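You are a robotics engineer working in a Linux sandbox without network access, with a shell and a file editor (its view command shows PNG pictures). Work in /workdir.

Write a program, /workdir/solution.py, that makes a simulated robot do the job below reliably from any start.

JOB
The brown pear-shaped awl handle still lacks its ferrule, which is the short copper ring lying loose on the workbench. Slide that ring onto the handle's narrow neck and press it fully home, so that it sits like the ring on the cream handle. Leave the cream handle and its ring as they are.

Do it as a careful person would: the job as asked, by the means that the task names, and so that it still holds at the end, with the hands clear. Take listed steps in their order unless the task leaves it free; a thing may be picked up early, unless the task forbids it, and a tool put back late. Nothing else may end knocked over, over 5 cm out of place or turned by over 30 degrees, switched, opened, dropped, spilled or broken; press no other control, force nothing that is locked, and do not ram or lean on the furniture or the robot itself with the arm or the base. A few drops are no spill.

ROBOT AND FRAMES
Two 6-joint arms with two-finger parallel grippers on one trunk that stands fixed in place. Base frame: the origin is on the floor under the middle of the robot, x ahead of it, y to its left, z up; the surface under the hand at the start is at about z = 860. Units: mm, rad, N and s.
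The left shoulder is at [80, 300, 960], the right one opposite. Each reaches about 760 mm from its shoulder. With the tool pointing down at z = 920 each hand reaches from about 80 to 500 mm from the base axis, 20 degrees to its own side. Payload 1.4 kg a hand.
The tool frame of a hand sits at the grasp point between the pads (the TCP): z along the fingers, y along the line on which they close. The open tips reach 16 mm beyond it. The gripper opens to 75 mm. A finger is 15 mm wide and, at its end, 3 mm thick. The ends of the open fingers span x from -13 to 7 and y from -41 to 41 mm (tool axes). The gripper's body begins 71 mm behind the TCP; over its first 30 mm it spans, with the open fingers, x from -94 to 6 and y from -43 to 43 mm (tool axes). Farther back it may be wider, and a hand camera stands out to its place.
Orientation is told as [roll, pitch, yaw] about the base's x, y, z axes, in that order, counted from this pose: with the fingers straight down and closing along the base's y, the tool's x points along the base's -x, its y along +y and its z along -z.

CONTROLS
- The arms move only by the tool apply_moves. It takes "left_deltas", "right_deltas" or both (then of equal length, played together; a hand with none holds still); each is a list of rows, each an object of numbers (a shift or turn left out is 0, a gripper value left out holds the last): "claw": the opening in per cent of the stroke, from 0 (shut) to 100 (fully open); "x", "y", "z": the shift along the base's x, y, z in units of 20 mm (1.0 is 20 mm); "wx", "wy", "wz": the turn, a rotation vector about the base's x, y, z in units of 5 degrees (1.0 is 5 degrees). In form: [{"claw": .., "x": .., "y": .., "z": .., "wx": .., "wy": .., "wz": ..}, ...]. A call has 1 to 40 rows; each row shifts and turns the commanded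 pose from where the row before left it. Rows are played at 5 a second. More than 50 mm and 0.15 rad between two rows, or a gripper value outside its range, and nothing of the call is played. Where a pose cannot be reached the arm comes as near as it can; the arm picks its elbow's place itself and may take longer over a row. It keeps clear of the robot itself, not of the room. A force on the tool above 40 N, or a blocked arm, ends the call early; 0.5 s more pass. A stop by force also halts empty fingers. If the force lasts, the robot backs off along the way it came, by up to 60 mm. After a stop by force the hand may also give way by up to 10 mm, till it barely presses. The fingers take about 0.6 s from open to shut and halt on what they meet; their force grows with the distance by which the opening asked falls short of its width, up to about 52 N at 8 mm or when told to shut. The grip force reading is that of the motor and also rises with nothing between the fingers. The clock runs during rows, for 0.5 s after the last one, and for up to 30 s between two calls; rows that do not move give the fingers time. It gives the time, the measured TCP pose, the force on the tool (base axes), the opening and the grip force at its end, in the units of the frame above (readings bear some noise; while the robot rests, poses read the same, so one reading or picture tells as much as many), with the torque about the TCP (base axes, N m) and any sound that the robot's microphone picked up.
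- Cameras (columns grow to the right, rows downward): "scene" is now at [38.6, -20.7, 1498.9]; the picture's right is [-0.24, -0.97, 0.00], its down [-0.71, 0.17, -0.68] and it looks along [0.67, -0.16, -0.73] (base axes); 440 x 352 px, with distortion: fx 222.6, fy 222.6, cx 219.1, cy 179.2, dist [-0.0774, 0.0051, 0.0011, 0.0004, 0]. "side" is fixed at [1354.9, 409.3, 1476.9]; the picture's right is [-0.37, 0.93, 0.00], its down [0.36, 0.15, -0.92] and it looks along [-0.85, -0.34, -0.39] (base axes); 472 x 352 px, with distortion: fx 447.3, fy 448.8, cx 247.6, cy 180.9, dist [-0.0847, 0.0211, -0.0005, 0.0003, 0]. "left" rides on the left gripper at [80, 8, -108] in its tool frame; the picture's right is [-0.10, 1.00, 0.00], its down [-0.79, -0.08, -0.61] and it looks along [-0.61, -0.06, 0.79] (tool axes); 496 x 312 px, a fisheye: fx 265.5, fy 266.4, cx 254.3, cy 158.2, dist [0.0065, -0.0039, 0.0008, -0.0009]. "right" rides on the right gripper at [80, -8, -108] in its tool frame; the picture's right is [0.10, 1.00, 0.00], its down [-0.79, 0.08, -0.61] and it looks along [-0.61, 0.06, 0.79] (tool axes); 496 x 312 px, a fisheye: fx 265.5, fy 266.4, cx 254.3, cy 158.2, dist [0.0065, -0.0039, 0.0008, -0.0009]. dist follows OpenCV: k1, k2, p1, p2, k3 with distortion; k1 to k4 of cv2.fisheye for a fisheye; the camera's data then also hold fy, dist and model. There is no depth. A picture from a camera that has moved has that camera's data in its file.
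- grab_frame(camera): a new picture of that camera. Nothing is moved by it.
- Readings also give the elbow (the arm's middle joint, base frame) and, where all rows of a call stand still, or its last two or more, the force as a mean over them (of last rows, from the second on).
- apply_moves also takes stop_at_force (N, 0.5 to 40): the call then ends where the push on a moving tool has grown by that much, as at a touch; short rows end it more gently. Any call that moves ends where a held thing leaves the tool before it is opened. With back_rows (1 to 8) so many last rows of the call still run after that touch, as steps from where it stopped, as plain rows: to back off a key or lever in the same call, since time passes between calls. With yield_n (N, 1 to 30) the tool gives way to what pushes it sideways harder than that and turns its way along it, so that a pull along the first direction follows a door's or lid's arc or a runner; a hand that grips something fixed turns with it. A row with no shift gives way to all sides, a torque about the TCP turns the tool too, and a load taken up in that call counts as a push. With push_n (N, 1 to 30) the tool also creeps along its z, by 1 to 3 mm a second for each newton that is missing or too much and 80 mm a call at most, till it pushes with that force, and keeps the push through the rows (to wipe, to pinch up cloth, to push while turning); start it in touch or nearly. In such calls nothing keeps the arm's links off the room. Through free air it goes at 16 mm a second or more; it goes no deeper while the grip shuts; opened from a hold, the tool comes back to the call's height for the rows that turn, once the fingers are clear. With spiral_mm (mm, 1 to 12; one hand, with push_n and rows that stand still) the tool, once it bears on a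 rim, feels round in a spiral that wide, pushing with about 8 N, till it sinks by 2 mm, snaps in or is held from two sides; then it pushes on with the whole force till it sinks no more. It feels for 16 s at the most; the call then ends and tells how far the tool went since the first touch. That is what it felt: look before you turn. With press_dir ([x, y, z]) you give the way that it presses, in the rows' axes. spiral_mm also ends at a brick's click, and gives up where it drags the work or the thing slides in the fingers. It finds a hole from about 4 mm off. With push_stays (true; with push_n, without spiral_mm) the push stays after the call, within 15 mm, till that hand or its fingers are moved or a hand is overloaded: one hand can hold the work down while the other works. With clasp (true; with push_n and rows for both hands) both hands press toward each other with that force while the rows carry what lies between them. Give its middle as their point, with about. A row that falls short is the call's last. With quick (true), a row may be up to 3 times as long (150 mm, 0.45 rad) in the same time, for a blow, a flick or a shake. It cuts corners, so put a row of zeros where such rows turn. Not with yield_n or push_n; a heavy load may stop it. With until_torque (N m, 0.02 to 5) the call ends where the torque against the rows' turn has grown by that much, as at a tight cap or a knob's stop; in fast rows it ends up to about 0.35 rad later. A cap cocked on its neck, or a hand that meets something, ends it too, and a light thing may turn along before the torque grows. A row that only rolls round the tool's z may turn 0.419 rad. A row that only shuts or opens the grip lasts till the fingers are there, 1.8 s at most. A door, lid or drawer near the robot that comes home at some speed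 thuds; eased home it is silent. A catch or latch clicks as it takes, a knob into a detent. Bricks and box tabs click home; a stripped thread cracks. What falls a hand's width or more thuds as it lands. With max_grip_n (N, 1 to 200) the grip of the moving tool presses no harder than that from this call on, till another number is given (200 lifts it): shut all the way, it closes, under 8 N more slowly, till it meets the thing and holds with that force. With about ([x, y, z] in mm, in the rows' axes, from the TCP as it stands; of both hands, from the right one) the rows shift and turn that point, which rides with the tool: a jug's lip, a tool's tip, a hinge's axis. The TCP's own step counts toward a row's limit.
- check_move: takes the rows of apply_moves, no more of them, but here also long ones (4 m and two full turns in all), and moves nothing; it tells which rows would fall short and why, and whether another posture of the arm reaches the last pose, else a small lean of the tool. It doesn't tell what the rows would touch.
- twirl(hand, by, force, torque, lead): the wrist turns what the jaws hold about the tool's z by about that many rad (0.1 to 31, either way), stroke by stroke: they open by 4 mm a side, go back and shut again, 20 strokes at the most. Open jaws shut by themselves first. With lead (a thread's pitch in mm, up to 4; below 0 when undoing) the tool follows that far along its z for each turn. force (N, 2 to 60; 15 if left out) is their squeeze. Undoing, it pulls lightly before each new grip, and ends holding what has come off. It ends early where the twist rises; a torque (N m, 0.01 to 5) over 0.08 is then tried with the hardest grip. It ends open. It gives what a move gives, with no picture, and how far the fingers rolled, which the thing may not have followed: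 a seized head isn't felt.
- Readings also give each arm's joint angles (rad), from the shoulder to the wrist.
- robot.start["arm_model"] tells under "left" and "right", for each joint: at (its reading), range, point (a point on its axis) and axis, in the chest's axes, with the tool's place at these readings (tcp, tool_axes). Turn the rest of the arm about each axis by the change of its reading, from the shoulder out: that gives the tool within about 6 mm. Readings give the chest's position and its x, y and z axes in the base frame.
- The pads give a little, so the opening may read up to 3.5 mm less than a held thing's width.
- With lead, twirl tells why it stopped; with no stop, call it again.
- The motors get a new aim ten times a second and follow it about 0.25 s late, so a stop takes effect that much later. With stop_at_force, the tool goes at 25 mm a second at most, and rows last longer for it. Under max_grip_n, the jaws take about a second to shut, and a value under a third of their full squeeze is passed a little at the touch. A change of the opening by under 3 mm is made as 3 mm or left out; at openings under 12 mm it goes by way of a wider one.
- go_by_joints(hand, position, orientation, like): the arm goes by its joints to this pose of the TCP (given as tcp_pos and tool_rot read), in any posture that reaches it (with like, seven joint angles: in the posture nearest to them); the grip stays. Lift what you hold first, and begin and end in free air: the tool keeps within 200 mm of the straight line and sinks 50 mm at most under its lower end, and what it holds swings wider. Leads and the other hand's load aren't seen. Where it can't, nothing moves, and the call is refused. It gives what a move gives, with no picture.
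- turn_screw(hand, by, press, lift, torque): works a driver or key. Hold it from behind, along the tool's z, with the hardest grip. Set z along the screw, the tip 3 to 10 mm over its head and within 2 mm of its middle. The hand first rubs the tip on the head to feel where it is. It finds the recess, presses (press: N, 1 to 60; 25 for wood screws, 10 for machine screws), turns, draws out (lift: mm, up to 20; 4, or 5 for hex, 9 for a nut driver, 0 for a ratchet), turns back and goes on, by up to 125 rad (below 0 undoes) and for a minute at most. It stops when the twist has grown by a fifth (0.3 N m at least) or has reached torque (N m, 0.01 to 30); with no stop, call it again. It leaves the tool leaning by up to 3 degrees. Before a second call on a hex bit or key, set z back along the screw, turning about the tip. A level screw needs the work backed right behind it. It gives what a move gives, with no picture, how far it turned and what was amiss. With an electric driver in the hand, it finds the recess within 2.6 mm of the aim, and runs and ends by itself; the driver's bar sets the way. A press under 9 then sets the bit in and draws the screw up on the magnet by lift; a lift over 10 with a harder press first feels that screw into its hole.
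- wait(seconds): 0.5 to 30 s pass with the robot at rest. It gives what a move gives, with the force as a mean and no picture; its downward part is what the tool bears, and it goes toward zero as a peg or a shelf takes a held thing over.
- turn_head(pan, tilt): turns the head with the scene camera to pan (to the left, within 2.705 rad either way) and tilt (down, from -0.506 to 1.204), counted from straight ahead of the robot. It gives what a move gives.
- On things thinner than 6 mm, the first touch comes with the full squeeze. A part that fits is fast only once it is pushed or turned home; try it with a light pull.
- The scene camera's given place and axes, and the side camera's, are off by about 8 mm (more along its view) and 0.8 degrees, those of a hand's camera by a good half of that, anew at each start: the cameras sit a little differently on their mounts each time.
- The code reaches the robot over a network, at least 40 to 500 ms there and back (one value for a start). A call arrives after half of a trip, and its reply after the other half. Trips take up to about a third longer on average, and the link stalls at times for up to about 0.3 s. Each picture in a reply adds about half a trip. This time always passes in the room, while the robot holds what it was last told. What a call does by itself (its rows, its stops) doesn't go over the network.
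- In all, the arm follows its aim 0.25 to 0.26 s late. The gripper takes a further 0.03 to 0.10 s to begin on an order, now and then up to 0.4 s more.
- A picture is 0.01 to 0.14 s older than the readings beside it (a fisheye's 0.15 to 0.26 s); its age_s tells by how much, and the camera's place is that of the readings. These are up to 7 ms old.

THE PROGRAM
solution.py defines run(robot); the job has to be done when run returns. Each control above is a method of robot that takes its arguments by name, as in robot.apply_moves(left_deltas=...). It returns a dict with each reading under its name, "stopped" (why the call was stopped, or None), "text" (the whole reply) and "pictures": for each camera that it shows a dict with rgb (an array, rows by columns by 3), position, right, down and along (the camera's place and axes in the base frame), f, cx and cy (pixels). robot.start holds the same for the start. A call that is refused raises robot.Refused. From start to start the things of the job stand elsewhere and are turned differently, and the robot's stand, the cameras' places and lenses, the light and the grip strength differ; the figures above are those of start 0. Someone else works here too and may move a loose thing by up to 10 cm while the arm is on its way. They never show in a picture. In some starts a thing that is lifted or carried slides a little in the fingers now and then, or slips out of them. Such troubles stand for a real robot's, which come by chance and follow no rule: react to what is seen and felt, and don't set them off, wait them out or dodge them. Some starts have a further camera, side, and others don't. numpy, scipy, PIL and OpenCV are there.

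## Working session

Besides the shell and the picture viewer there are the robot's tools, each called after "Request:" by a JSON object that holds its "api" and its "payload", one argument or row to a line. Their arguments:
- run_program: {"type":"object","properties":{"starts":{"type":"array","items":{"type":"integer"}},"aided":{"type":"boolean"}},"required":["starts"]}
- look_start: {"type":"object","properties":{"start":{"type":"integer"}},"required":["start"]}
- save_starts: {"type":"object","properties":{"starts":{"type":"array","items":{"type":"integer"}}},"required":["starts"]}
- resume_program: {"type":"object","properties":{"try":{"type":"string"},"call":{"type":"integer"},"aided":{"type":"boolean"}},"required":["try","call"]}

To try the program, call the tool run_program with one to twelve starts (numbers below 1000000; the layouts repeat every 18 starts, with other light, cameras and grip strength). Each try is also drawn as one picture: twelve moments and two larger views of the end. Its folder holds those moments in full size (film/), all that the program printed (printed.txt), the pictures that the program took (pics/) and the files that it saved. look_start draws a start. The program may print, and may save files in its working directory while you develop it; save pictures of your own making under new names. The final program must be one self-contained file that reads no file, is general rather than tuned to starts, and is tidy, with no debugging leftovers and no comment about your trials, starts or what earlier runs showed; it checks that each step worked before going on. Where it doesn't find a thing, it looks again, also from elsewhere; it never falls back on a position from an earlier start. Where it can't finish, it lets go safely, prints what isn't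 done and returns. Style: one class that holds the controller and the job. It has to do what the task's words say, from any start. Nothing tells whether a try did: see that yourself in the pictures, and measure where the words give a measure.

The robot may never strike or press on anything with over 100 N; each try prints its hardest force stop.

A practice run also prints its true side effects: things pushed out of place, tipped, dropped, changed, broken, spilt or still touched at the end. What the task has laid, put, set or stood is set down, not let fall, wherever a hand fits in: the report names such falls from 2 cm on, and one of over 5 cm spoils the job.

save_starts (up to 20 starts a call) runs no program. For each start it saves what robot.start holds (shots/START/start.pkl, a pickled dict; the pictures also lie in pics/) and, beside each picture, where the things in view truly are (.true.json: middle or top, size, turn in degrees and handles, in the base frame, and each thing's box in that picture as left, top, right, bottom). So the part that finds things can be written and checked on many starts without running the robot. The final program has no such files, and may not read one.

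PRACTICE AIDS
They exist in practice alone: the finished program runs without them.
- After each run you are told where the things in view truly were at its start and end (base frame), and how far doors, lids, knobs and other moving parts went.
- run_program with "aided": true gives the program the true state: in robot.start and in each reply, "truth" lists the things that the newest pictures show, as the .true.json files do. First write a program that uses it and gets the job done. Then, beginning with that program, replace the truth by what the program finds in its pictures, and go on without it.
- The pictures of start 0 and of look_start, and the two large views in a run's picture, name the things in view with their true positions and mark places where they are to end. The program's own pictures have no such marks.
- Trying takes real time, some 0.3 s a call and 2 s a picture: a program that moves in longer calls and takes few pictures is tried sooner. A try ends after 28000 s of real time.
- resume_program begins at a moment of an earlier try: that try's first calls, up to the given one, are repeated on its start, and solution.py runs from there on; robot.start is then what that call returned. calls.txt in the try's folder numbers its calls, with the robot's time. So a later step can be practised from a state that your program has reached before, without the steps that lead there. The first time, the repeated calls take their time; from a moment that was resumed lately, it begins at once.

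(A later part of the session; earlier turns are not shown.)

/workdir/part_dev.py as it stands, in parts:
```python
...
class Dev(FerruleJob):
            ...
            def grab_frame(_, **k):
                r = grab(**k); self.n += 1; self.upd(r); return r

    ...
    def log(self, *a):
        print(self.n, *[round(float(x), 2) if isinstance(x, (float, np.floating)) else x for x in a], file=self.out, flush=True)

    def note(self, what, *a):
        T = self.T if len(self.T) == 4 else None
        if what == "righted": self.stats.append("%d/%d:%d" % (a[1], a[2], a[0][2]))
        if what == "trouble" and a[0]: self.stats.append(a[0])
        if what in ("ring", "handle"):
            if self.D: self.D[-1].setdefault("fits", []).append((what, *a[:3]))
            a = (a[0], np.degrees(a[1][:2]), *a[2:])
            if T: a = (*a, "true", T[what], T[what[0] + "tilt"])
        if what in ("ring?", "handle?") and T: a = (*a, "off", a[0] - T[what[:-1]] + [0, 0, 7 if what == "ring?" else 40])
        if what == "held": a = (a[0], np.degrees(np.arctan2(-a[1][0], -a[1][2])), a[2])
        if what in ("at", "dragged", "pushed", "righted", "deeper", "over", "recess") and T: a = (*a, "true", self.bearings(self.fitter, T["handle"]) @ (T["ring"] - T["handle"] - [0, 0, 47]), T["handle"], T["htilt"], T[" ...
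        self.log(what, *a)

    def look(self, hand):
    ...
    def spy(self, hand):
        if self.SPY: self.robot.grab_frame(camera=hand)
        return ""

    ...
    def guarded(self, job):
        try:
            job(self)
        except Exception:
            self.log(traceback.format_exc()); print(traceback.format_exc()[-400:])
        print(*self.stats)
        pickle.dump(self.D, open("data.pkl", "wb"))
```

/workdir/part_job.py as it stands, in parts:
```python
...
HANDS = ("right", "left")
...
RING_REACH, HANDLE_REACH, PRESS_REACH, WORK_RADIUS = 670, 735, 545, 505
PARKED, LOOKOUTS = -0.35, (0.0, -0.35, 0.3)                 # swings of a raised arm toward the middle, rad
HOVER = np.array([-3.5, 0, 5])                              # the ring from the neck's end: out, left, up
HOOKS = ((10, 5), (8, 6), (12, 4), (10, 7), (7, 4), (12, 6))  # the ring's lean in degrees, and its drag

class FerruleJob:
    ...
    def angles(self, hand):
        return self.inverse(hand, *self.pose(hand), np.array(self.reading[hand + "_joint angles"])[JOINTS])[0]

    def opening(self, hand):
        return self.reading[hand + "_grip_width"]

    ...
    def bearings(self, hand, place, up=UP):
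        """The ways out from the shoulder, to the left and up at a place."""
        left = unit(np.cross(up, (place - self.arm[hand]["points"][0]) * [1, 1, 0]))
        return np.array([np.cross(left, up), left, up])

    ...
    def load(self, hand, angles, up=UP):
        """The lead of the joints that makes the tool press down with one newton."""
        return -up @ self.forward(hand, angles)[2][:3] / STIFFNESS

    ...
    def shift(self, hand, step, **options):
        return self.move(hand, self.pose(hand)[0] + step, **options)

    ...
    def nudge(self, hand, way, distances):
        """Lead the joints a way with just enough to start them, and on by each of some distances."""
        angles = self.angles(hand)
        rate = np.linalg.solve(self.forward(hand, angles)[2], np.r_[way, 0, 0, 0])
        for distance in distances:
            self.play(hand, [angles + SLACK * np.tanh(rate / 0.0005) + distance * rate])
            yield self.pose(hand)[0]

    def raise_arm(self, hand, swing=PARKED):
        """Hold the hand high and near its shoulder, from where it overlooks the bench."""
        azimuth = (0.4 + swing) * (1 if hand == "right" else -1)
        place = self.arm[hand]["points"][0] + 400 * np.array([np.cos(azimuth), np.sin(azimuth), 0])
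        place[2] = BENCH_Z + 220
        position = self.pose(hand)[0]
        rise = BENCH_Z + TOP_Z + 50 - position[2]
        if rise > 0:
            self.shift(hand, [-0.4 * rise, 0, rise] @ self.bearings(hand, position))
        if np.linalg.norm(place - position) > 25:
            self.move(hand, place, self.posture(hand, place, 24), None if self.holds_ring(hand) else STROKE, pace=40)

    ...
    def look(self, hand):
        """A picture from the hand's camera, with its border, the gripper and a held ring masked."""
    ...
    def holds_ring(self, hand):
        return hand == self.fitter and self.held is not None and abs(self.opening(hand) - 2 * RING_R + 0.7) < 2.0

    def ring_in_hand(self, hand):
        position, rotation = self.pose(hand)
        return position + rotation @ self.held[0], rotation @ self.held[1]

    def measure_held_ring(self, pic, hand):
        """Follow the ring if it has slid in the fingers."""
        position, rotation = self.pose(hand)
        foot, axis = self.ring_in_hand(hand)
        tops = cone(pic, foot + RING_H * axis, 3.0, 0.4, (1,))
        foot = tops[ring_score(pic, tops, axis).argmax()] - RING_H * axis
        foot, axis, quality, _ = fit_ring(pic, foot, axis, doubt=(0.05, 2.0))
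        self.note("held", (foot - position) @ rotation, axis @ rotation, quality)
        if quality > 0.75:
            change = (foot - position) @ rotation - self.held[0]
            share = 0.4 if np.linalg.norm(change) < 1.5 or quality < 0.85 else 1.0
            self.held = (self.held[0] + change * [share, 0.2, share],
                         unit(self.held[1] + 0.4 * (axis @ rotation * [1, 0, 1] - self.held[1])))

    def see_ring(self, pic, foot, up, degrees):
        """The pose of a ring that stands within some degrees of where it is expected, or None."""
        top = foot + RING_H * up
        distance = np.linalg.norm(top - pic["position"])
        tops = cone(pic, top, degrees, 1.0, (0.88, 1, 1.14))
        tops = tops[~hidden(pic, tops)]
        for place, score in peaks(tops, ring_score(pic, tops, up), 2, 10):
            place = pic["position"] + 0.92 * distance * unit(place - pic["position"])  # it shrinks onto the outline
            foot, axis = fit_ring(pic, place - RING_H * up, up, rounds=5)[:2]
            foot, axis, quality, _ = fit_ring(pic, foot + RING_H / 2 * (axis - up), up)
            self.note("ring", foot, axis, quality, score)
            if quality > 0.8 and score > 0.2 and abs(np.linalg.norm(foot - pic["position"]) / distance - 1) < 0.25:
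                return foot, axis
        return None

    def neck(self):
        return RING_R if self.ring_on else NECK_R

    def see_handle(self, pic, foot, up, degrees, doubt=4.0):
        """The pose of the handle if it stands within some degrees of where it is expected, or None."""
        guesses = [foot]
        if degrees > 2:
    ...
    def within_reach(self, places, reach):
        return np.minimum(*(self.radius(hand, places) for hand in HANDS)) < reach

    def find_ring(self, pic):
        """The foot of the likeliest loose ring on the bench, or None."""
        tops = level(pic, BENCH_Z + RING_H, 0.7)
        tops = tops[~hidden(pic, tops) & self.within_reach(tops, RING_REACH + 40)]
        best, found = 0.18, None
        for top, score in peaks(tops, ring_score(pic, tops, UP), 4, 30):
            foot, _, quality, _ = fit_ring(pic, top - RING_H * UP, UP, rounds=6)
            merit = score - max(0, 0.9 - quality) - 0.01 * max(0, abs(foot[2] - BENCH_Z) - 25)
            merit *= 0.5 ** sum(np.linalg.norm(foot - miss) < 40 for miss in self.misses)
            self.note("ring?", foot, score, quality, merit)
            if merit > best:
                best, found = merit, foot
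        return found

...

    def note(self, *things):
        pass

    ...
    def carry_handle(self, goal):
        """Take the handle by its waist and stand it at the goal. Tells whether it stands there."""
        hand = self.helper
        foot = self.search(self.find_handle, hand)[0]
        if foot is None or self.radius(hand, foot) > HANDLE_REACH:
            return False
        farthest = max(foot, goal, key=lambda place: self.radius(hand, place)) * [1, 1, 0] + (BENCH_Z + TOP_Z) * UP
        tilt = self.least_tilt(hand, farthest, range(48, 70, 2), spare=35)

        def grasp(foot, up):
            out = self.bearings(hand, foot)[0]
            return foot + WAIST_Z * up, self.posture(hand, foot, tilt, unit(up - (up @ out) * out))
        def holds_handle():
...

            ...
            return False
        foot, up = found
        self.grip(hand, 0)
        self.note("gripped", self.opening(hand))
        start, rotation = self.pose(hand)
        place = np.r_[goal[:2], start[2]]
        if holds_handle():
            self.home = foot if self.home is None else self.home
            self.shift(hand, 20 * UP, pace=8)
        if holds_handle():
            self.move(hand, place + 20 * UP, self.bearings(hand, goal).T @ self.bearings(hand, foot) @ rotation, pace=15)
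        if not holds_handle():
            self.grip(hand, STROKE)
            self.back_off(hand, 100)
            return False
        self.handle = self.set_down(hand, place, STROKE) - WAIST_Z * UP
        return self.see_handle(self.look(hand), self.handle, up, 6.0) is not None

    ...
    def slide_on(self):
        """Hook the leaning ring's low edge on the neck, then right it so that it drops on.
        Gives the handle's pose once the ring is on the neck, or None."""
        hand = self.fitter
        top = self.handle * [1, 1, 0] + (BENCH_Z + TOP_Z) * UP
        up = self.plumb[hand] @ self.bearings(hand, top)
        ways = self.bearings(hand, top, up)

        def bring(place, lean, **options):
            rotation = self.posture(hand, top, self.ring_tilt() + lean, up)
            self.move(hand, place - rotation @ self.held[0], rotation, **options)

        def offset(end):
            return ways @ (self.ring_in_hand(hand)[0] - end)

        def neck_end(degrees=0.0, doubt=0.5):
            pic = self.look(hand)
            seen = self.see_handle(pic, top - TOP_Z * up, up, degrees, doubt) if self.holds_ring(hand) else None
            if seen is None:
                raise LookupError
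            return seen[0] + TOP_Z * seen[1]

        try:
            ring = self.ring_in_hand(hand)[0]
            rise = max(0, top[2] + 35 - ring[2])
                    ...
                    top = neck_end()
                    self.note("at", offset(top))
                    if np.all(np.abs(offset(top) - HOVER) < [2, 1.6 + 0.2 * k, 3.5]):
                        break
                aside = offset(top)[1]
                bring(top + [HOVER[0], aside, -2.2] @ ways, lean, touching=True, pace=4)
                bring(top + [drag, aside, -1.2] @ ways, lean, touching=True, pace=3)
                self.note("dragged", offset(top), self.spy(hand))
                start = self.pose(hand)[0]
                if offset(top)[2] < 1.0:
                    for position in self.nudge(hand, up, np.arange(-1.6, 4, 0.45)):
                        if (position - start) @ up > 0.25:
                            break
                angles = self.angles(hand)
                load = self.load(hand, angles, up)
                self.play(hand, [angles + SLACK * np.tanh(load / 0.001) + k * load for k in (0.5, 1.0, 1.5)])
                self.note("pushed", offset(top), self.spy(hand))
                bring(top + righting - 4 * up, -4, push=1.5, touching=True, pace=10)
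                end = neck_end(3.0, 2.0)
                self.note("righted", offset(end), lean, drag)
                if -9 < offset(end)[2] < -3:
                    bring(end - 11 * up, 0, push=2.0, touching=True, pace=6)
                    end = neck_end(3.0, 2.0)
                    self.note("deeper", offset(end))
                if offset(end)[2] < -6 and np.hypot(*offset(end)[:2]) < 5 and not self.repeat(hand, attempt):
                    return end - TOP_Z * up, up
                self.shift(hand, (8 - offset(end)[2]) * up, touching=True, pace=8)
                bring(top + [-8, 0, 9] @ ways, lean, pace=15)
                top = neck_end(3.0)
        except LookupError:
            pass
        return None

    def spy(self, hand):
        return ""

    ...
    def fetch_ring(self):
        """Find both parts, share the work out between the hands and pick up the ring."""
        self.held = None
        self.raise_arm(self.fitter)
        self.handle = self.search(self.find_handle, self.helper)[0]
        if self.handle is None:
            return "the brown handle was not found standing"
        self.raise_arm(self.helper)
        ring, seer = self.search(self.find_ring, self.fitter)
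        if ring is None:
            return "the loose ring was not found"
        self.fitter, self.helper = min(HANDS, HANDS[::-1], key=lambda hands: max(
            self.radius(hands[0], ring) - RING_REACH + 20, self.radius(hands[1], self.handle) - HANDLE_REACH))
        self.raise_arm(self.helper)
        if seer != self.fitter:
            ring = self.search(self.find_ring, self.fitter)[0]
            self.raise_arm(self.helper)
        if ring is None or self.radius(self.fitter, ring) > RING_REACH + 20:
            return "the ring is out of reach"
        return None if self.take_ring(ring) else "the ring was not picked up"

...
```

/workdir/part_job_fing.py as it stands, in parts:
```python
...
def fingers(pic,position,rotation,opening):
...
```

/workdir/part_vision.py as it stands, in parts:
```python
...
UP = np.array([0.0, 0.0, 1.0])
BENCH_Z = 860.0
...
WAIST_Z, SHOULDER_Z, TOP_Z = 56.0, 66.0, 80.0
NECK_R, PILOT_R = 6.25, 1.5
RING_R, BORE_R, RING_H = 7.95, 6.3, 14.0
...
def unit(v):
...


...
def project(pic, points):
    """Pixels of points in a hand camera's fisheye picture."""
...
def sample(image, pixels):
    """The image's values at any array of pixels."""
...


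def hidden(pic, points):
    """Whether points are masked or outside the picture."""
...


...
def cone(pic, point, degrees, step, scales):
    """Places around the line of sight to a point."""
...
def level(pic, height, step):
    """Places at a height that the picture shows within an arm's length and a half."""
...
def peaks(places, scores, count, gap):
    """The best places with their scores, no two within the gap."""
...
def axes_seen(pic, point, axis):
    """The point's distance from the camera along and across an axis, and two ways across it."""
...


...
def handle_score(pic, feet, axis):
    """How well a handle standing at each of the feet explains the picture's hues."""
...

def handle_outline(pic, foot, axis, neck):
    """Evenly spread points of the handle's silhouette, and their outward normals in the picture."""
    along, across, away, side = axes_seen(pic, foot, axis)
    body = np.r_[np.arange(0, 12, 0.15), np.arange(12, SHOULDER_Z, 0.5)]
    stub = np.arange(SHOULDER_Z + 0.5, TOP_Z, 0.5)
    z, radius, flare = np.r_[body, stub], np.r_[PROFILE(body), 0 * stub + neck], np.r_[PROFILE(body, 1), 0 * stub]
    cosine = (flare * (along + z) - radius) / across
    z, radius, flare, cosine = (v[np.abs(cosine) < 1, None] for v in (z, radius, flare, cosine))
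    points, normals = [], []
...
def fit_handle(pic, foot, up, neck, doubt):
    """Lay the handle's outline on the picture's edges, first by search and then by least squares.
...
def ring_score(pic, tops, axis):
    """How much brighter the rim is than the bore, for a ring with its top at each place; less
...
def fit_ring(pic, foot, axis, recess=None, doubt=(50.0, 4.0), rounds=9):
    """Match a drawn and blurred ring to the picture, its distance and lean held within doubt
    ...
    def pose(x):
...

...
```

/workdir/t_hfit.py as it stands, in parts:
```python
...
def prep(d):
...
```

```bash
cd /workdir && python3 - <<'E'
s=open('part_vision.py').read()
a=s.index("def handle_outline(")
s=s[:a]+'''def brownness(pic, foot, axis):
    """How red and dark a handle is beside the grey gripper: above zero for walnut, below for maple."""
    third = pic["mask"].shape[1] // 3
    grey = np.median(pic["image"][4:-4, third:-third][pic["mask"][4:-4, third:-third] > 0.5], 0)
    body = np.median(sample(pic["image"], project(pic, foot + np.linspace(14, 46, 7)[:, None] * axis)), 0)
    return np.log((body + 5) / (grey + 5)) @ [1, -1.2, 0]


'''+s[a:]
open('part_vision.py','w').write(s)

s=open('part_job.py').read()
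def swap(start,end,new):
    global s
    a=s.index(start);b=s.index(end,a);s=s[:a]+new+s[b:]
swap("    def measure_held_ring(","    def neck(self)",'''    def measure_held_ring(self, pic, hand):
        """Follow the ring if it has slid in the fingers."""
        position, rotation = self.pose(hand)
        foot, axis = self.ring_in_hand(hand)
        tops = cone(pic, foot + RING_H * axis, 3.5, 0.4, (1,))
        likeliest = tops[ring_score(pic, tops, axis).argmax()] - RING_H * axis
        guesses = [foot, likeliest] if np.linalg.norm(likeliest - foot) > 1.0 else [foot]
        fits = [fit_ring(pic, guess, axis, doubt=(0.05, 2.0)) for guess in guesses]
        foot, axis, quality, _ = max(fits, key=lambda fit: fit[2])
        change = (foot - position) @ rotation - self.held[0]
        self.note("held", (foot - position) @ rotation, axis @ rotation, quality)
        if quality > 0.85 and abs(change[1] + self.held[0][1]) < 3:
            share = 0.4 if np.linalg.norm(change) < 1.5 else 1.0
            self.held = (self.held[0] + change * [share, 0.2, share],
                         unit(self.held[1] + 0.4 * (axis @ rotation * [1, 0, 1] - self.held[1])))

    def see_ring(self, pic, foot, up, degrees):
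        """The pose of a ring that stands within some degrees of where it is expected, or None."""
        top = foot + RING_H * up
        distance = np.linalg.norm(top - pic["position"])
        tops = cone(pic, top, degrees, 1.0, (0.88, 1, 1.14))
        tops = tops[~hidden(pic, tops)]
        best, found = 0.84, None
        for place, score in peaks(unit(tops - pic["position"]) * distance, ring_score(pic, tops, up), 3, 5):
            if score < 0.03 or best > 0.955:
                break
            guess = pic["position"] + 0.92 * place - RING_H * up  # from too near, it shrinks onto the outline
            foot, axis = fit_ring(pic, guess, up, rounds=5)[:2]
            foot, axis, quality, _ = fit_ring(pic, foot + RING_H / 2 * (axis - up), up)
            self.note("ring", foot, axis, quality, score)
            if quality > best and abs(foot[2] - BENCH_Z) < 45 and axis[2] > np.cos(np.radians(16)):
                best, found = quality, (foot, axis)
        return found

''')
swap("    def find_ring(","    def note(",'''    def find_rings(self, pic):
        """Feet of what may be the loose ring, each with a merit: hopeless below 0, sure above 1."""
        tops = level(pic, BENCH_Z + RING_H, 0.7)
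        tops = tops[~hidden(pic, tops) & self.within_reach(tops, RING_REACH + 40)]
        for top, score in peaks(tops, ring_score(pic, tops, UP), 4, 30):
            foot, _, quality, _ = fit_ring(pic, top - RING_H * UP, UP, rounds=6)
            merit = (score - 0.1 - max(0, 0.9 - quality) - 0.01 * max(0, abs(foot[2] - BENCH_Z) - 30)) / 0.32
            self.note("ring?", foot, score, quality, merit)
            yield merit / (1 + sum(np.linalg.norm(foot - miss) < 40 for miss in self.misses)), foot

    def find_handles(self, pic):
        """Feet of what may be the brown handle, each with a merit: hopeless below 0, sure above 1."""
        feet = level(pic, BENCH_Z + 40, 2.5) - 40 * UP
        feet = feet[~hidden(pic, feet + 30 * UP) & self.within_reach(feet, HANDLE_REACH + 60)]
        for place, score in peaks(feet, handle_score(pic, feet, UP), 6, 40):
            foot, axis, quality = fit_handle(pic, place, UP, self.neck(), 2.0)
            doubts = 1.5 * max(0, 0.08 - brownness(pic, foot, axis)) + 0.005 * max(0, abs(foot[2] - BENCH_Z) - 30)
            self.note("handle?", foot, score, quality, brownness(pic, foot, axis), (quality + score - doubts - 0.2) / 0.09)
            if self.within_reach(foot, HANDLE_REACH + 20):
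                yield (quality + score - doubts - 0.2) / 0.09, foot

    def search(self, find, first):
        """Look over the bench from one place after another, with the first hand and then the
        other, till a find is sure. Gives the best find and the hand that saw it."""
        best, found = 0.0, (None, None)
        for hand in sorted(HANDS, key=lambda hand: hand != first):
            for swing in LOOKOUTS:
                self.raise_arm(hand, swing)
                for merit, foot in find(self.look(hand)):
                    if merit > best:
                        best, found = merit, (foot, hand)
                if best > 1:
                    break
            if best < 1 or hand != first:
                self.raise_arm(hand)
            if best > 0.5:
                break
        return found

''')
s=s.replace("self.find_handle,","self.find_handles,").replace("self.find_ring,","self.find_rings,")
s=s.replace("HOVER = np.array([-3.5, 0, 5])","HOVER = np.array([-4.5, 0, 5])")
s=s.replace("HOOKS = ((10, 5), (8, 6), (12, 4), (10, 7), (7, 4), (12, 6))","HOOKS = ((8, 4), (9, 6), (7, 3), (10, 4), (6, 5), (8, 8))   ")
swap("        def neck_end(","        try:\n",'''        def neck_end(degrees=0.0, doubt=0.5):
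            pic = self.look(hand)
            sight = unit(top - pic["position"])
            seen = self.see_handle(pic, top - farther * sight - TOP_Z * up, up, degrees, doubt)
            if seen is None or not self.holds_ring(hand):
                raise LookupError
            return seen[0] + TOP_Z * seen[1] + farther * sight

''')
s=s.replace('''        ways = self.bearings(hand, top, up)

        def bring''','''        ways = self.bearings(hand, top, up)
        farther = 2.0  # than the camera judges the handle to be; the ring's touch on the neck tells more

        def bring''')
swap("                start = self.pose(hand)[0]\n                if offset(top)[2] < 1.0:","                angles = self.angles(hand)\n                load = self.load(hand, angles, up)",'''                start = self.pose(hand)[0]
                for position in self.nudge(hand, up, np.arange(-1.6, 4, 0.45)):
                    if (position - start) @ up > 0.25:
                        break
                self.note("eased", offset(top), self.spy(hand))
''')
s=s.replace('''                if -9 < offset(end)[2] < -3:''','''                if -9 < offset(end)[2] < -4:''')
s=s.replace('''                self.shift(hand, (8 - offset(end)[2]) * up, touching=True, pace=8)
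''','''                if offset(end)[2] > -6:
                    farther = np.clip(farther - 1.7 * (offset(end)[2] - 1.0), -8, 13)
                    self.note("farther", farther)
                self.shift(hand, (8 - offset(end)[2]) * up, touching=True, pace=8)
''')
s=s.replace('''            self.shift(hand, 20 * UP, pace=8)
''','''            self.shift(hand, 20 * UP, pace=8)
            self.note("lifted", self.spy(hand))
''').replace('''        if not holds_handle():
            self.grip''','''            self.note("carried", self.spy(hand))
        if not holds_handle():
            self.grip''').replace('''        position = self.pose(hand)[0]
        self.shift(hand, 1.0 * UP''','''        self.note("stood", self.spy(hand))
        position = self.pose(hand)[0]
        self.shift(hand, 1.0 * UP''')
open('part_job.py','w').write(s)
s=open('part_dev.py').read()
s=s.replace('''if self.SPY: self.robot.grab_frame(camera=hand)''','''if self.SPY: self.look(hand) if hand == self.helper else self.robot.grab_frame(camera=hand)''')
s=s.replace('("at", "dragged", "pushed",','("at", "dragged", "eased", "pushed",')
s=s.replace('''        self.log(what, *a)
''','''        if what in ("lifted", "carried", "stood") and T: a = (T["handle"], T["htilt"], self.pose(self.helper)[0], self.opening(self.helper))
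        self.log(what, *a)
''')
open('part_dev.py','w').write(s)
E
cat > exp32.py <<'E'


def run(robot):
    s = Dev(robot); s.SPY = True; s.REPEAT = 5; s.guarded(Dev.run)
E
cat part_vision.py part_job.py part_dev.py exp32.py > solution.py; python3 -c "import solution"
```

```text
(no output)
```

Request:
{"api": "run_program", "payload": {
  "starts": [41,42,44,45,49],
  "aided": true
}}

```text
start 41: the program ran to its end; ended at 324 s after 214 calls; force stops 0; side effects: none; picture: runs/028_start41/film.png
truly, at the start (base frame, mm): walnut awl handle middle [635.0, 175.0, 900.0], turned 60.0 degrees; caliper slider middle [505.0, -280.0, 864.0], slid to -0.0 (shut 0.0, open 120.0); sliding caliper middle [554.0, -243.0, 863.0], turned 45.0 degrees; half-inch copper pipe middle [580.0, -290.0, 868.0], turned -134.0 degrees; steel awl shaft middle [636.0, -311.0, 862.0], turned -45.0 degrees; paint brush middle [583.0, -477.0, 868.0], turned -45.0 degrees; steel awl shaft middle [672.0, -346.0, 862.0], turned 140.0 degrees; pencil middle [686.0, -163.0, 864.0], turned -50.0 degrees; copper ferrule middle [552.0, 14.0, 867.0], turned -135.0 degrees; wooden mallet middle [781.0, -407.0, 890.0], turned -135.0 degrees; cherry blank middle [742.0, -113.0, 880.0], turned -48.0 degrees
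truly, at the end (base frame, mm): walnut awl handle middle [639.0, 172.0, 900.0], turned 69.0 degrees; caliper slider middle [505.0, -280.0, 864.0], slid to -0.0 (shut 0.0, open 120.0); sliding caliper middle [554.0, -243.0, 863.0], turned 45.0 degrees; half-inch copper pipe middle [580.0, -290.0, 868.0], turned -134.0 degrees; copper ferrule middle [639.0, 172.0, 933.0], turned -116.0 degrees; steel awl shaft middle [636.0, -311.0, 862.0], turned -45.0 degrees; steel awl shaft middle [672.0, -346.0, 862.0], turned 140.0 degrees; paint brush middle [583.0, -477.0, 868.0], turned -45.0 degrees; pencil middle [686.0, -163.0, 864.0], turned -50.0 degrees; wooden mallet middle [781.0, -407.0, 890.0], turned -135.0 degrees; cherry blank middle [742.0, -113.0, 880.0], turned -48.0 degrees; copper ferrule middle [849.0, -226.0, 933.0], turned -135.0 degrees; maple awl handle middle [849.0, -226.0, 900.0], turned -135.0 degrees; maple blank middle [792.0, -57.0, 880.0], turned -43.0 degrees
truly, parts that move: caliper slider slides from 0 (shut) to 120 (open) mm: -0 at the start, -0 to -0 on the way, -0 at the end
The ring is pressed home.
8/4:2 9/6:-7 7/3:1 10/4:-8 6/5:-11 8/8:-8

start 42: the program ran to its end; ended at 278 s after 207 calls; force stops 0; side effects: walnut awl handle tipped; walnut awl handle was pushed out of place; picture: runs/028_start42/film.png
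truly, at the start (base frame, mm): walnut awl handle middle [527.0, 64.0, 900.0], turned 6.0 degrees; caliper slider middle [505.0, -351.0, 864.0], slid to -0.0 (shut 0.0, open 120.0); sliding caliper middle [554.0, -314.0, 863.0], turned 45.0 degrees; half-inch copper pipe middle [580.0, -361.0, 868.0], turned -134.0 degrees; steel awl shaft middle [636.0, -381.0, 862.0], turned -45.0 degrees; copper ferrule middle [552.0, -57.0, 867.0], turned -135.0 degrees; paint brush middle [583.0, -548.0, 868.0], turned -45.0 degrees; pencil middle [686.0, -233.0, 864.0], turned -50.0 degrees; steel awl shaft middle [672.0, -417.0, 862.0], turned 140.0 degrees
truly, at the end (base frame, mm): walnut awl handle middle [613.0, 7.0, 876.0], turned 8.0 degrees; caliper slider middle [505.0, -351.0, 864.0], slid to -0.0 (shut 0.0, open 120.0); sliding caliper middle [554.0, -314.0, 863.0], turned 45.0 degrees; half-inch copper pipe middle [580.0, -361.0, 868.0], turned -134.0 degrees; steel awl shaft middle [636.0, -381.0, 862.0], turned -45.0 degrees; pencil middle [686.0, -233.0, 864.0], turned -50.0 degrees; steel awl shaft middle [672.0, -417.0, 862.0], turned 140.0 degrees; cherry blank middle [742.0, -184.0, 880.0], turned -48.0 degrees; copper ferrule middle [617.0, -26.0, 869.0], turned 177.0 degrees; paint brush middle [583.0, -548.0, 868.0], turned -45.0 degrees; wooden mallet middle [781.0, -477.0, 890.0], turned -135.0 degrees; copper ferrule middle [849.0, -297.0, 933.0], turned -135.0 degrees; maple blank middle [792.0, -127.0, 880.0], turned -43.0 degrees; maple awl handle middle [849.0, -297.0, 900.0], turned -135.0 degrees
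truly, parts that move: caliper slider slides from 0 (shut) to 120 (open) mm: -0 at the start, -0 to -0 on the way, -0 at the end
The handle is not back in its place.
The ring is pressed home.
8/4:-10 9/6:-8 7/3:-10 10/4:-9 6/5:-10 8/8:-11

start 44: the program ran to its end; ended at 356 s after 273 calls; force stops 0; side effects: none; picture: runs/028_start44/film.png
truly, at the start (base frame, mm): walnut awl handle middle [675.0, -12.0, 900.0], turned 101.0 degrees; caliper slider middle [505.0, -351.0, 864.0], slid to -0.0 (shut 0.0, open 120.0); sliding caliper middle [554.0, -314.0, 863.0], turned 45.0 degrees; half-inch copper pipe middle [580.0, -361.0, 868.0], turned -134.0 degrees; steel awl shaft middle [636.0, -381.0, 862.0], turned -45.0 degrees; copper ferrule middle [552.0, -57.0, 867.0], turned -135.0 degrees; pencil middle [686.0, -233.0, 864.0], turned -50.0 degrees; steel awl shaft middle [672.0, -417.0, 862.0], turned 140.0 degrees; paint brush middle [583.0, -548.0, 868.0], turned -45.0 degrees; cherry blank middle [742.0, -184.0, 880.0], turned -48.0 degrees; wooden mallet middle [781.0, -477.0, 890.0], turned -135.0 degrees; maple blank middle [792.0, -127.0, 880.0], turned -43.0 degrees
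truly, at the end (base frame, mm): walnut awl handle middle [675.0, -15.0, 900.0], turned 98.0 degrees; caliper slider middle [505.0, -351.0, 864.0], slid to -0.0 (shut 0.0, open 120.0); sliding caliper middle [554.0, -314.0, 863.0], turned 45.0 degrees; half-inch copper pipe middle [580.0, -361.0, 868.0], turned -134.0 degrees; steel awl shaft middle [636.0, -381.0, 862.0], turned -45.0 degrees; pencil middle [686.0, -233.0, 864.0], turned -50.0 degrees; steel awl shaft middle [672.0, -417.0, 862.0], turned 140.0 degrees; cherry blank middle [742.0, -184.0, 880.0], turned -48.0 degrees; paint brush middle [583.0, -548.0, 868.0], turned -45.0 degrees; copper ferrule middle [675.0, -15.0, 933.0], turned -36.0 degrees; wooden mallet middle [781.0, -477.0, 890.0], turned -135.0 degrees; copper ferrule middle [849.0, -297.0, 933.0], turned -135.0 degrees; maple blank middle [792.0, -127.0, 880.0], turned -43.0 degrees; maple awl handle middle [849.0, -297.0, 900.0], turned -135.0 degrees
truly, parts that move: caliper slider slides from 0 (shut) to 120 (open) mm: -0 at the start, -0 to -0 on the way, -0 at the end
The ring is pressed home.
the ring did not go onto the neck 8/4:-10 9/6:-9 7/3:-10 10/4:-9 6/5:1 8/8:0 8/4:-10

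start 45: the program ran to its end; ended at 265 s after 212 calls; force stops 0; side effects: none; picture: runs/028_start45/film.png
truly, at the start (base frame, mm): walnut awl handle middle [693.0, 38.0, 900.0], turned -147.0 degrees; caliper slider middle [541.0, -316.0, 864.0], slid to -0.0 (shut 0.0, open 120.0); sliding caliper middle [590.0, -279.0, 863.0], turned 45.0 degrees; half-inch copper pipe middle [615.0, -325.0, 868.0], turned -134.0 degrees; steel awl shaft middle [671.0, -346.0, 862.0], turned -45.0 degrees; paint brush middle [619.0, -513.0, 868.0], turned -45.0 degrees; steel awl shaft middle [707.0, -382.0, 862.0], turned 140.0 degrees; copper ferrule middle [587.0, -21.0, 867.0], turned -135.0 degrees; pencil middle [721.0, -198.0, 864.0], turned -50.0 degrees; cherry blank middle [778.0, -148.0, 880.0], turned -48.0 degrees; wooden mallet middle [817.0, -442.0, 890.0], turned -135.0 degrees
truly, at the end (base frame, mm): walnut awl handle middle [695.0, 34.0, 900.0], turned -138.0 degrees; caliper slider middle [541.0, -316.0, 864.0], slid to -0.0 (shut 0.0, open 120.0); sliding caliper middle [590.0, -279.0, 863.0], turned 45.0 degrees; half-inch copper pipe middle [615.0, -325.0, 868.0], turned -134.0 degrees; steel awl shaft middle [671.0, -346.0, 862.0], turned -45.0 degrees; steel awl shaft middle [707.0, -382.0, 862.0], turned 140.0 degrees; pencil middle [721.0, -198.0, 864.0], turned -50.0 degrees; paint brush middle [619.0, -513.0, 868.0], turned -45.0 degrees; copper ferrule middle [695.0, 34.0, 933.0], turned -138.0 degrees; cherry blank middle [778.0, -148.0, 880.0], turned -48.0 degrees; wooden mallet middle [817.0, -442.0, 890.0], turned -135.0 degrees
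truly, parts that move: caliper slider slides from 0 (shut) to 120 (open) mm: -0 at the start, -0 to -0 on the way, -0 at the end
The ring is pressed home.
the ring was not picked up 8/4:-9 9/6:-9 7/3:2 10/4:-10 6/5:-10 8/8:-11

start 49: the program ran to its end; ended at 276 s after 192 calls; force stops 0; side effects: none; picture: runs/028_start49/film.png
truly, at the start (base frame, mm): walnut awl handle middle [675.0, -44.0, 900.0], turned 58.0 degrees; caliper slider middle [505.0, -351.0, 864.0], slid to -0.0 (shut 0.0, open 120.0); sliding caliper middle [554.0, -314.0, 863.0], turned 45.0 degrees; half-inch copper pipe middle [580.0, -361.0, 868.0], turned -134.0 degrees; steel awl shaft middle [636.0, -381.0, 862.0], turned -45.0 degrees; copper ferrule middle [552.0, -57.0, 867.0], turned -135.0 degrees; pencil middle [686.0, -233.0, 864.0], turned -50.0 degrees; steel awl shaft middle [672.0, -417.0, 862.0], turned 140.0 degrees; paint brush middle [583.0, -548.0, 868.0], turned -45.0 degrees; cherry blank middle [742.0, -184.0, 880.0], turned -48.0 degrees; wooden mallet middle [781.0, -477.0, 890.0], turned -135.0 degrees; maple blank middle [792.0, -127.0, 880.0], turned -43.0 degrees
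truly, at the end (base frame, mm): walnut awl handle middle [671.0, -48.0, 900.0], turned 46.0 degrees; caliper slider middle [505.0, -351.0, 864.0], slid to -0.0 (shut 0.0, open 120.0); sliding caliper middle [554.0, -314.0, 863.0], turned 45.0 degrees; half-inch copper pipe middle [580.0, -361.0, 868.0], turned -134.0 degrees; steel awl shaft middle [636.0, -381.0, 862.0], turned -45.0 degrees; pencil middle [686.0, -233.0, 864.0], turned -50.0 degrees; steel awl shaft middle [672.0, -417.0, 862.0], turned 140.0 degrees; copper ferrule middle [671.0, -48.0, 933.0], turned -156.0 degrees; cherry blank middle [742.0, -184.0, 880.0], turned -48.0 degrees; paint brush middle [583.0, -548.0, 868.0], turned -45.0 degrees; wooden mallet middle [781.0, -477.0, 890.0], turned -135.0 degrees; copper ferrule middle [849.0, -297.0, 933.0], turned -135.0 degrees; maple blank middle [792.0, -127.0, 880.0], turned -43.0 degrees; maple awl handle middle [849.0, -297.0, 900.0], turned -135.0 degrees
truly, parts that move: caliper slider slides from 0 (shut) to 120 (open) mm: -0 at the start, -0 to -0 on the way, -0 at the end
The ring is pressed home.
8/4:-2 9/6:0 7/3:-10 10/4:0 6/5:1 8/8:-11
```

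```bash
cd /workdir && for s in 42 44; do echo "-- $s"; grep -A13 "gripped" runs/028_start$s/log.txt | grep -vE "==|handle\?" | cut -c1-125 | sed -E 's/ +/ /g'; done; echo; grep -B9 -m1 "trouble" runs/028_start44/log.txt | cut -c1-125; echo; grep -B14 -m1 "trouble" runs/028_start45/log.txt | grep -v mv | cut -c1-125
```

```text
-- 42
33 gripped 20.2
34 mv left [ 0. 0. 20.] err [-1.5 0. -2.4] r 524 z 941 w 19.4
35 lifted [524. 65. 918.] 1 [526.6 64.2 939.5] 19.4
36 mv left [ 48.4 -129.8 2.4] err [ 0.2 -0.1 -1.4] [ 0.1 0.3 -0.1] r 585 z 941 w 19.4
37 carried [511. -70. 918.] 1 [511.4 -73.7 940.5] 19.4
38 mv left [-0.2 0.1 -9. ] err [-0.8 1.8 -1.8] [-0.1 0.3 0.1] r 585 z 931 w 19.4
38 lowered -10.8 7.8
39 mv left [ 0.8 -1.8 -9. ] err [1.7 0.6 2.1] [ 0. -0.4 0.1] r 585 z 920 w 19.4
39 lowered -6.9 0.9
40 mv left [-1.7 -0.6 -9. ] err [4.6 1.5 8.5] [-0.1 -1.7 -0. ] r 585 z 913 w 19.4
40 lowered -0.5 0.4
41 stood [515. -73. 900.] 0 [515.8 -75.3 922.3] 19.4
42 mv left [0. 0. 1.] err [0.5 0.5 0.2] r 590 z 923 w 19.4
44 mv left [-77. 1.3 63.8] err [1.4 0.2 0.3] r 513 z 987 w 75.0
--
173 gripped 20.6
174 mv left [ 0. 0. 20.] err [-2.3 -0.8 -5.1] r 582 z 945 w 20.6
175 lifted [505. -78. 914.] 2 [501.6 -75.6 940.2] 20.6
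176 STOP stopped in row 9 (left hand): the held thing left the tool; the commanded pose is now the measured one [] {}
176 mv left [-72.9 122. 5.1] err [ 16. -27.4 -1.3] [ 0.1 0.3 -3.1] r 521 z 945 w 0.0
177 carried [616. 7. 876.] 101 [519.5 33.3 944. ] 0.0
179 mv left [-75.1 1.4 66. ] err [0.7 1.4 0.4] r 456 z 1009 w 75.0
180 mv left [-59.7 47.7 69.6] err [-0.1 -0.3 -2.4] [-0. 0.2 -0.2] r 400 z 1080 w 75.0
-- 44
50 gripped 19.7
51 mv left [ 0. 0. 20.] err [-1.3 0.3 -6.7] r 690 z 937 w 19.7
52 lifted [674. -11. 912.] 1 [675.2 -11.4 930.6] 19.7
53 mv left [-118. -129.6 6.7] err [-0.7 -0. -2.2] [0.1 0.5 0.3] r 586 z 937 w 19.7
54 carried [510. -72. 917.] 1 [510.7 -73.4 935.1] 19.7
55 mv left [ 0.7 0.2 -9. ] err [-1.7 0.3 -1.6] [-0. 0.3 -0. ] r 586 z 926 w 19.7
55 lowered -10.6 7.2
56 mv left [ 1.7 -0.3 -9. ] err [-0.2 -0.3 2.3] [ 0.1 -0.2 -0. ] r 586 z 915 w 19.7
56 lowered -6.7 0.5
57 mv left [ 0.2 0.3 -9. ] err [2.2 0.2 8.7] [ 0. -1.3 -0.1] r 586 z 908 w 19.7
57 lowered -0.3 0.2
58 stood [513. -75. 900.] 1 [513.2 -75. 917.5] 19.7
59 mv left [0. 0. 1.] err [0.2 0.1 0.1] r 588 z 918 w 19.7
61 mv left [-93.4 0.3 35.6] err [-0.7 0.4 3.4] r 495 z 954 w 74.8
--
259 gripped 19.7
260 mv left [ 0. 0. 20.] err [-0.8 -0. -3. ] r 587 z 936 w 19.7
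261 lifted [501. -84. 916.] 1 [503.1 -84.2 933.8] 19.7
262 mv left [ 84.9 166.7 3. ] err [-0.1 -1.5 -2.1] [-0.3 0.4 0.1] r 691 z 936 w 19.4
263 carried [673. -16. 918.] 1 [675.4 -14.9 934.7] 19.4
264 mv left [ 0.4 1.4 -9. ] err [-1. -1.2 -0.3] [ 0. 0.3 -0.2] r 691 z 925 w 19.4
264 lowered -9.3 8.6
265 mv left [ 1. 1.2 -9. ] err [-1. -0.4 0.5] [0.1 0.3 0.2] r 691 z 916 w 19.4
265 lowered -8.5 0.1
266 mv left [ 1. 0.4 -9. ] err [ 1.1 -0.4 8.6] [ 0.1 -0.9 -0. ] r 691 z 907 w 19.4
266 lowered -0.4 -0.3
267 stood [675. -15. 900.] 1 [677.2 -14.7 916.5] 19.4
268 mv left [0. 0. 1.] err [0. 0. 0.] r 692 z 917 w 19.4
270 mv left [-93.1 0.4 36.5] err [0.8 0.3 0.5] r 599 z 954 w 75.1

63    mv left [-12.9   0.   32.2] err [ 1.1 -0.2  4.2]  r 481 z 990 w 74.8
64    mv left [-162.   239.    85.8] err [ 0.4 -0.2 -0.5] [ 0.1  0.2 -0.3] r 400 z 1080 w 74.8
64 == end fetch_handle None t 90.5
64 == put_ring_on
65    mv right [-2.6 -0.1 -0.5] err [ 0.8  0.2 -0. ] [0.1 0.1 0. ] r 395 z 1079 w 0.0
66    mv right [-15.  165.9 -61.5] err [-2.5 -0.5 -1.8] [0.  0.4 0.1] r 415 z 1018 w 0.0
67 handle [514.6 -73.8 860. ] [ 0.2 -0. ] 0.32 true [513. -75. 900.] 0
68    mv right [-24.8  -0.2  43.4] err [-0.6 -1.1  2.3]  r 388 z 1059 w 0.0
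68 == end put_ring_on the ring did not go onto the neck t 96.4
68 trouble the ring did not go onto the neck

21 miss [-6.9  1.1  1.6]
23 ring [584.5 -30.  855.6] [ 4.9 -0.2] 0.91 1.26 true [587. -21. 867.] 0
23 ring [600.  -26.5 845.7] [-3.9 -0.2] 0.73 0.12 true [587. -21. 867.] 0
23 ring [561.8 -46.2 870.7] [ 4.6 -0.7] 0.78 0.03 true [587. -21. 867.] 0
23 miss [ 4.9 -0.5  5.2]
25 ring [586.2 -29.5 854.6] [5.  0.5] 0.92 1.25 true [587. -21. 867.] 0
25 ring [582.2 -39.3 855.4] [-2.3 -1.2] 0.7 0.15 true [587. -21. 867.] 0
25 ring [564.3 -45.7 871.7] [ 1.5 -2.4] 0.6 0.03 true [587. -21. 867.] 0
25 miss [ 2.2  1.  -0.1]
27 == end take_ring False t 35.5
27 == end fetch_ring the ring was not picked up t 35.5
27 trouble the ring was not picked up
```

```bash
cd /workdir && sed -n '/== end take_ring/,/gripped/p' runs/028_start44/log.txt | head -48 | grep -vE "handle\? .* -[0-9.]+ off" | cut -c1-135 | sed -E 's/ +/ /g' | head -30; grep -m3 -E "^[0-9]+ ring\? " <(sed -n '/trouble/,$p' runs/028_start44/log.txt); echo; grep -E "^2[67] " runs/028_start45/log.txt | cut -c1-150; grep -E "^[0-9]+ ring \[.*true" runs/028_start45/log.txt | tail -1; ls runs/028_start42 | head -20; sed -n '174,178p' runs/028_start42/calls.txt | cut -c1-200
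```

```text
28 == end take_ring True t 38.0
28 == end fetch_ring None t 38.0
28 == fetch_handle
29 mv right [ -25.1 -122.9 12.3] err [-1. -0.8 -5. ] [-0.1 0.5 -0.1] r 536 z 912 w 15.4
29 == carry_handle
29 == search
30 mv left [ -24.4 -138.1 0.4] err [ 0.9 -0.7 -0.1] [-0.2 0.1 -0.3] r 400 z 1080 w 75.1
32 mv left [-25.5 137.5 0.1] err [-2.1 2.8 0.3] [0.4 0.4 0.6] r 400 z 1080 w 75.1
34 mv left [ -82.7 -244.7 -0.3] err [-1.1 0. 2.4] [-0.5 0.1 -0.5] r 400 z 1080 w 75.1
36 mv left [-81. 242.6 -2.4] err [-1.4 0.5 -0.2] [0.4 0.4 0.3] r 400 z 1080 w 75.1
37 mv right [-32.8 0. 82. ] err [ 0. 1.2 -0.9] r 503 z 990 w 15.4
38 mv right [-109. 66.8 90.9] err [1.4 0.9 3.7] [ 0. -0.2 -0. ] r 400 z 1080 w 15.4
39 held [ 7. 0.7 22.7] 30.01 0.96
40 STOP stopped in row 7 (right hand): the held thing left the tool; the commanded pose is now the measured one ['heard: thud'] {'heard
40 mv right [ -26. -137.8 -3.7] err [-1.9 0.5 0.3] [ 0.1 0.2 -0.3] r 400 z 1080 w 0.0
41 handle? [680.7 -13.9 852.9] 0.11 0.31 0.26 2.41 off [ 5.7 -1.9 -7.1]
41 == end search (array([680.7, -13.9, 852.9]), 'right') t 59.0
42 mv left [ 125.8 -234.9 -122.1] err [-2.2 -2.2 1.6] [ 0.1 -0.7 -0.5] r 575 z 957 w 75.1
43 handle [676.8 -15.6 858.1] [0.7 0.4] 0.19 true [675. -12. 900.] 0
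78 ring? [ 630.6 -430.6  835.7] 0.11 0.75 -0.46 off [ 174.6 -150.6  -24.3]
78 ring? [ 650.  -400.8  842.6] 0.06 0.69 -0.79 off [ 194.  -120.8  -17.4]
78 ring? [ 538.9 -272.4  871.9] 0.05 0.84 -0.33 off [82.9  7.6 11.9]

27    mv right [ 1.5 -0.6 19.9] err [-0.3  0.3 -3.4]  r 586 z 898 w 0.0
27 == end take_ring False t 35.5
27 == end fetch_ring the ring was not picked up t 35.5
27 trouble the ring was not picked up
27 == fetch_ring
48 ring [605.4 -21.3 849.2] [ 6.7 -3.8] 0.78 0.15 true [602. -12. 867.] 0
calls.txt
data.pkl
film
film.png
log.txt
pics
printed.txt
solution.py
174 224.9 s apply_moves
175 225.1 s grab_frame
176 228.1 s apply_moves
177 228.2 s grab_frame
178 229.8 s apply_moves
```

```bash
cd /workdir && cat > t_on.py <<'E'
from t_hfit import *
rows={0:[],1:[]}
for f in sorted(glob.glob('runs/02[678]_*/data.pkl')):
    for d in pickle.load(open(f,'rb')):
        if not d.get('fits') or d['fits'][0][0]!='handle' or d['fits'][0][3]<.14 or d['tag'].startswith('put_ring'): continue
        p=prep(d);a,b=d['fits'][0][1:3]
        if np.linalg.norm(a+70*b-p['position'])<185 and d['tag'].startswith('carry'): continue
        on=int(d['tag'].startswith('press') or any(x['tag'].startswith('press') for x in [] ) or abs(d['T']['ring'][2]-933)<3 and np.linalg.norm((d['T']['ring']-d['T']['handle'])[:2])<5)
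        away,side=axes_seen(p,a,b)[2:];img=np.log(cv2.GaussianBlur(p['image'],(0,0),.7)+5)
        g=lambda P:np.median(sample(img,project(p,P)).reshape(-1,3),0)
        neck=g((a+np.linspace(70,76,4)[:,None]*b-7*away)[:,None]+np.array([-3.5,0,3.5])[:,None]*side)
        body=g(a+np.linspace(25,55,7)[:,None]*b-10*away)
        rows[on].append([neck[0]-neck[1]-body[0]+body[1],neck[1]-body[1],fit_handle(p,a,b,RING_R,.5)[2]-fit_handle(p,a,b,NECK_R,.5)[2]])
np.set_printoptions(precision=2)
for k in rows: print(k,len(rows[k]),'\n',np.percentile(rows[k],[0,3,50,97,100],axis=0).T)
E
python3 t_on.py
```

```text
0 41 
 [[-0.01 -0.    0.07  0.14  0.18]
 [-0.53 -0.46 -0.25 -0.09 -0.08]
 [-0.08 -0.07 -0.04 -0.    0.03]]
1 129 
 [[-0.16  0.19  0.52  0.67  0.7 ]
 [-1.21 -1.17 -0.84 -0.12  0.23]
 [-0.04 -0.02  0.04  0.08  0.09]]
```

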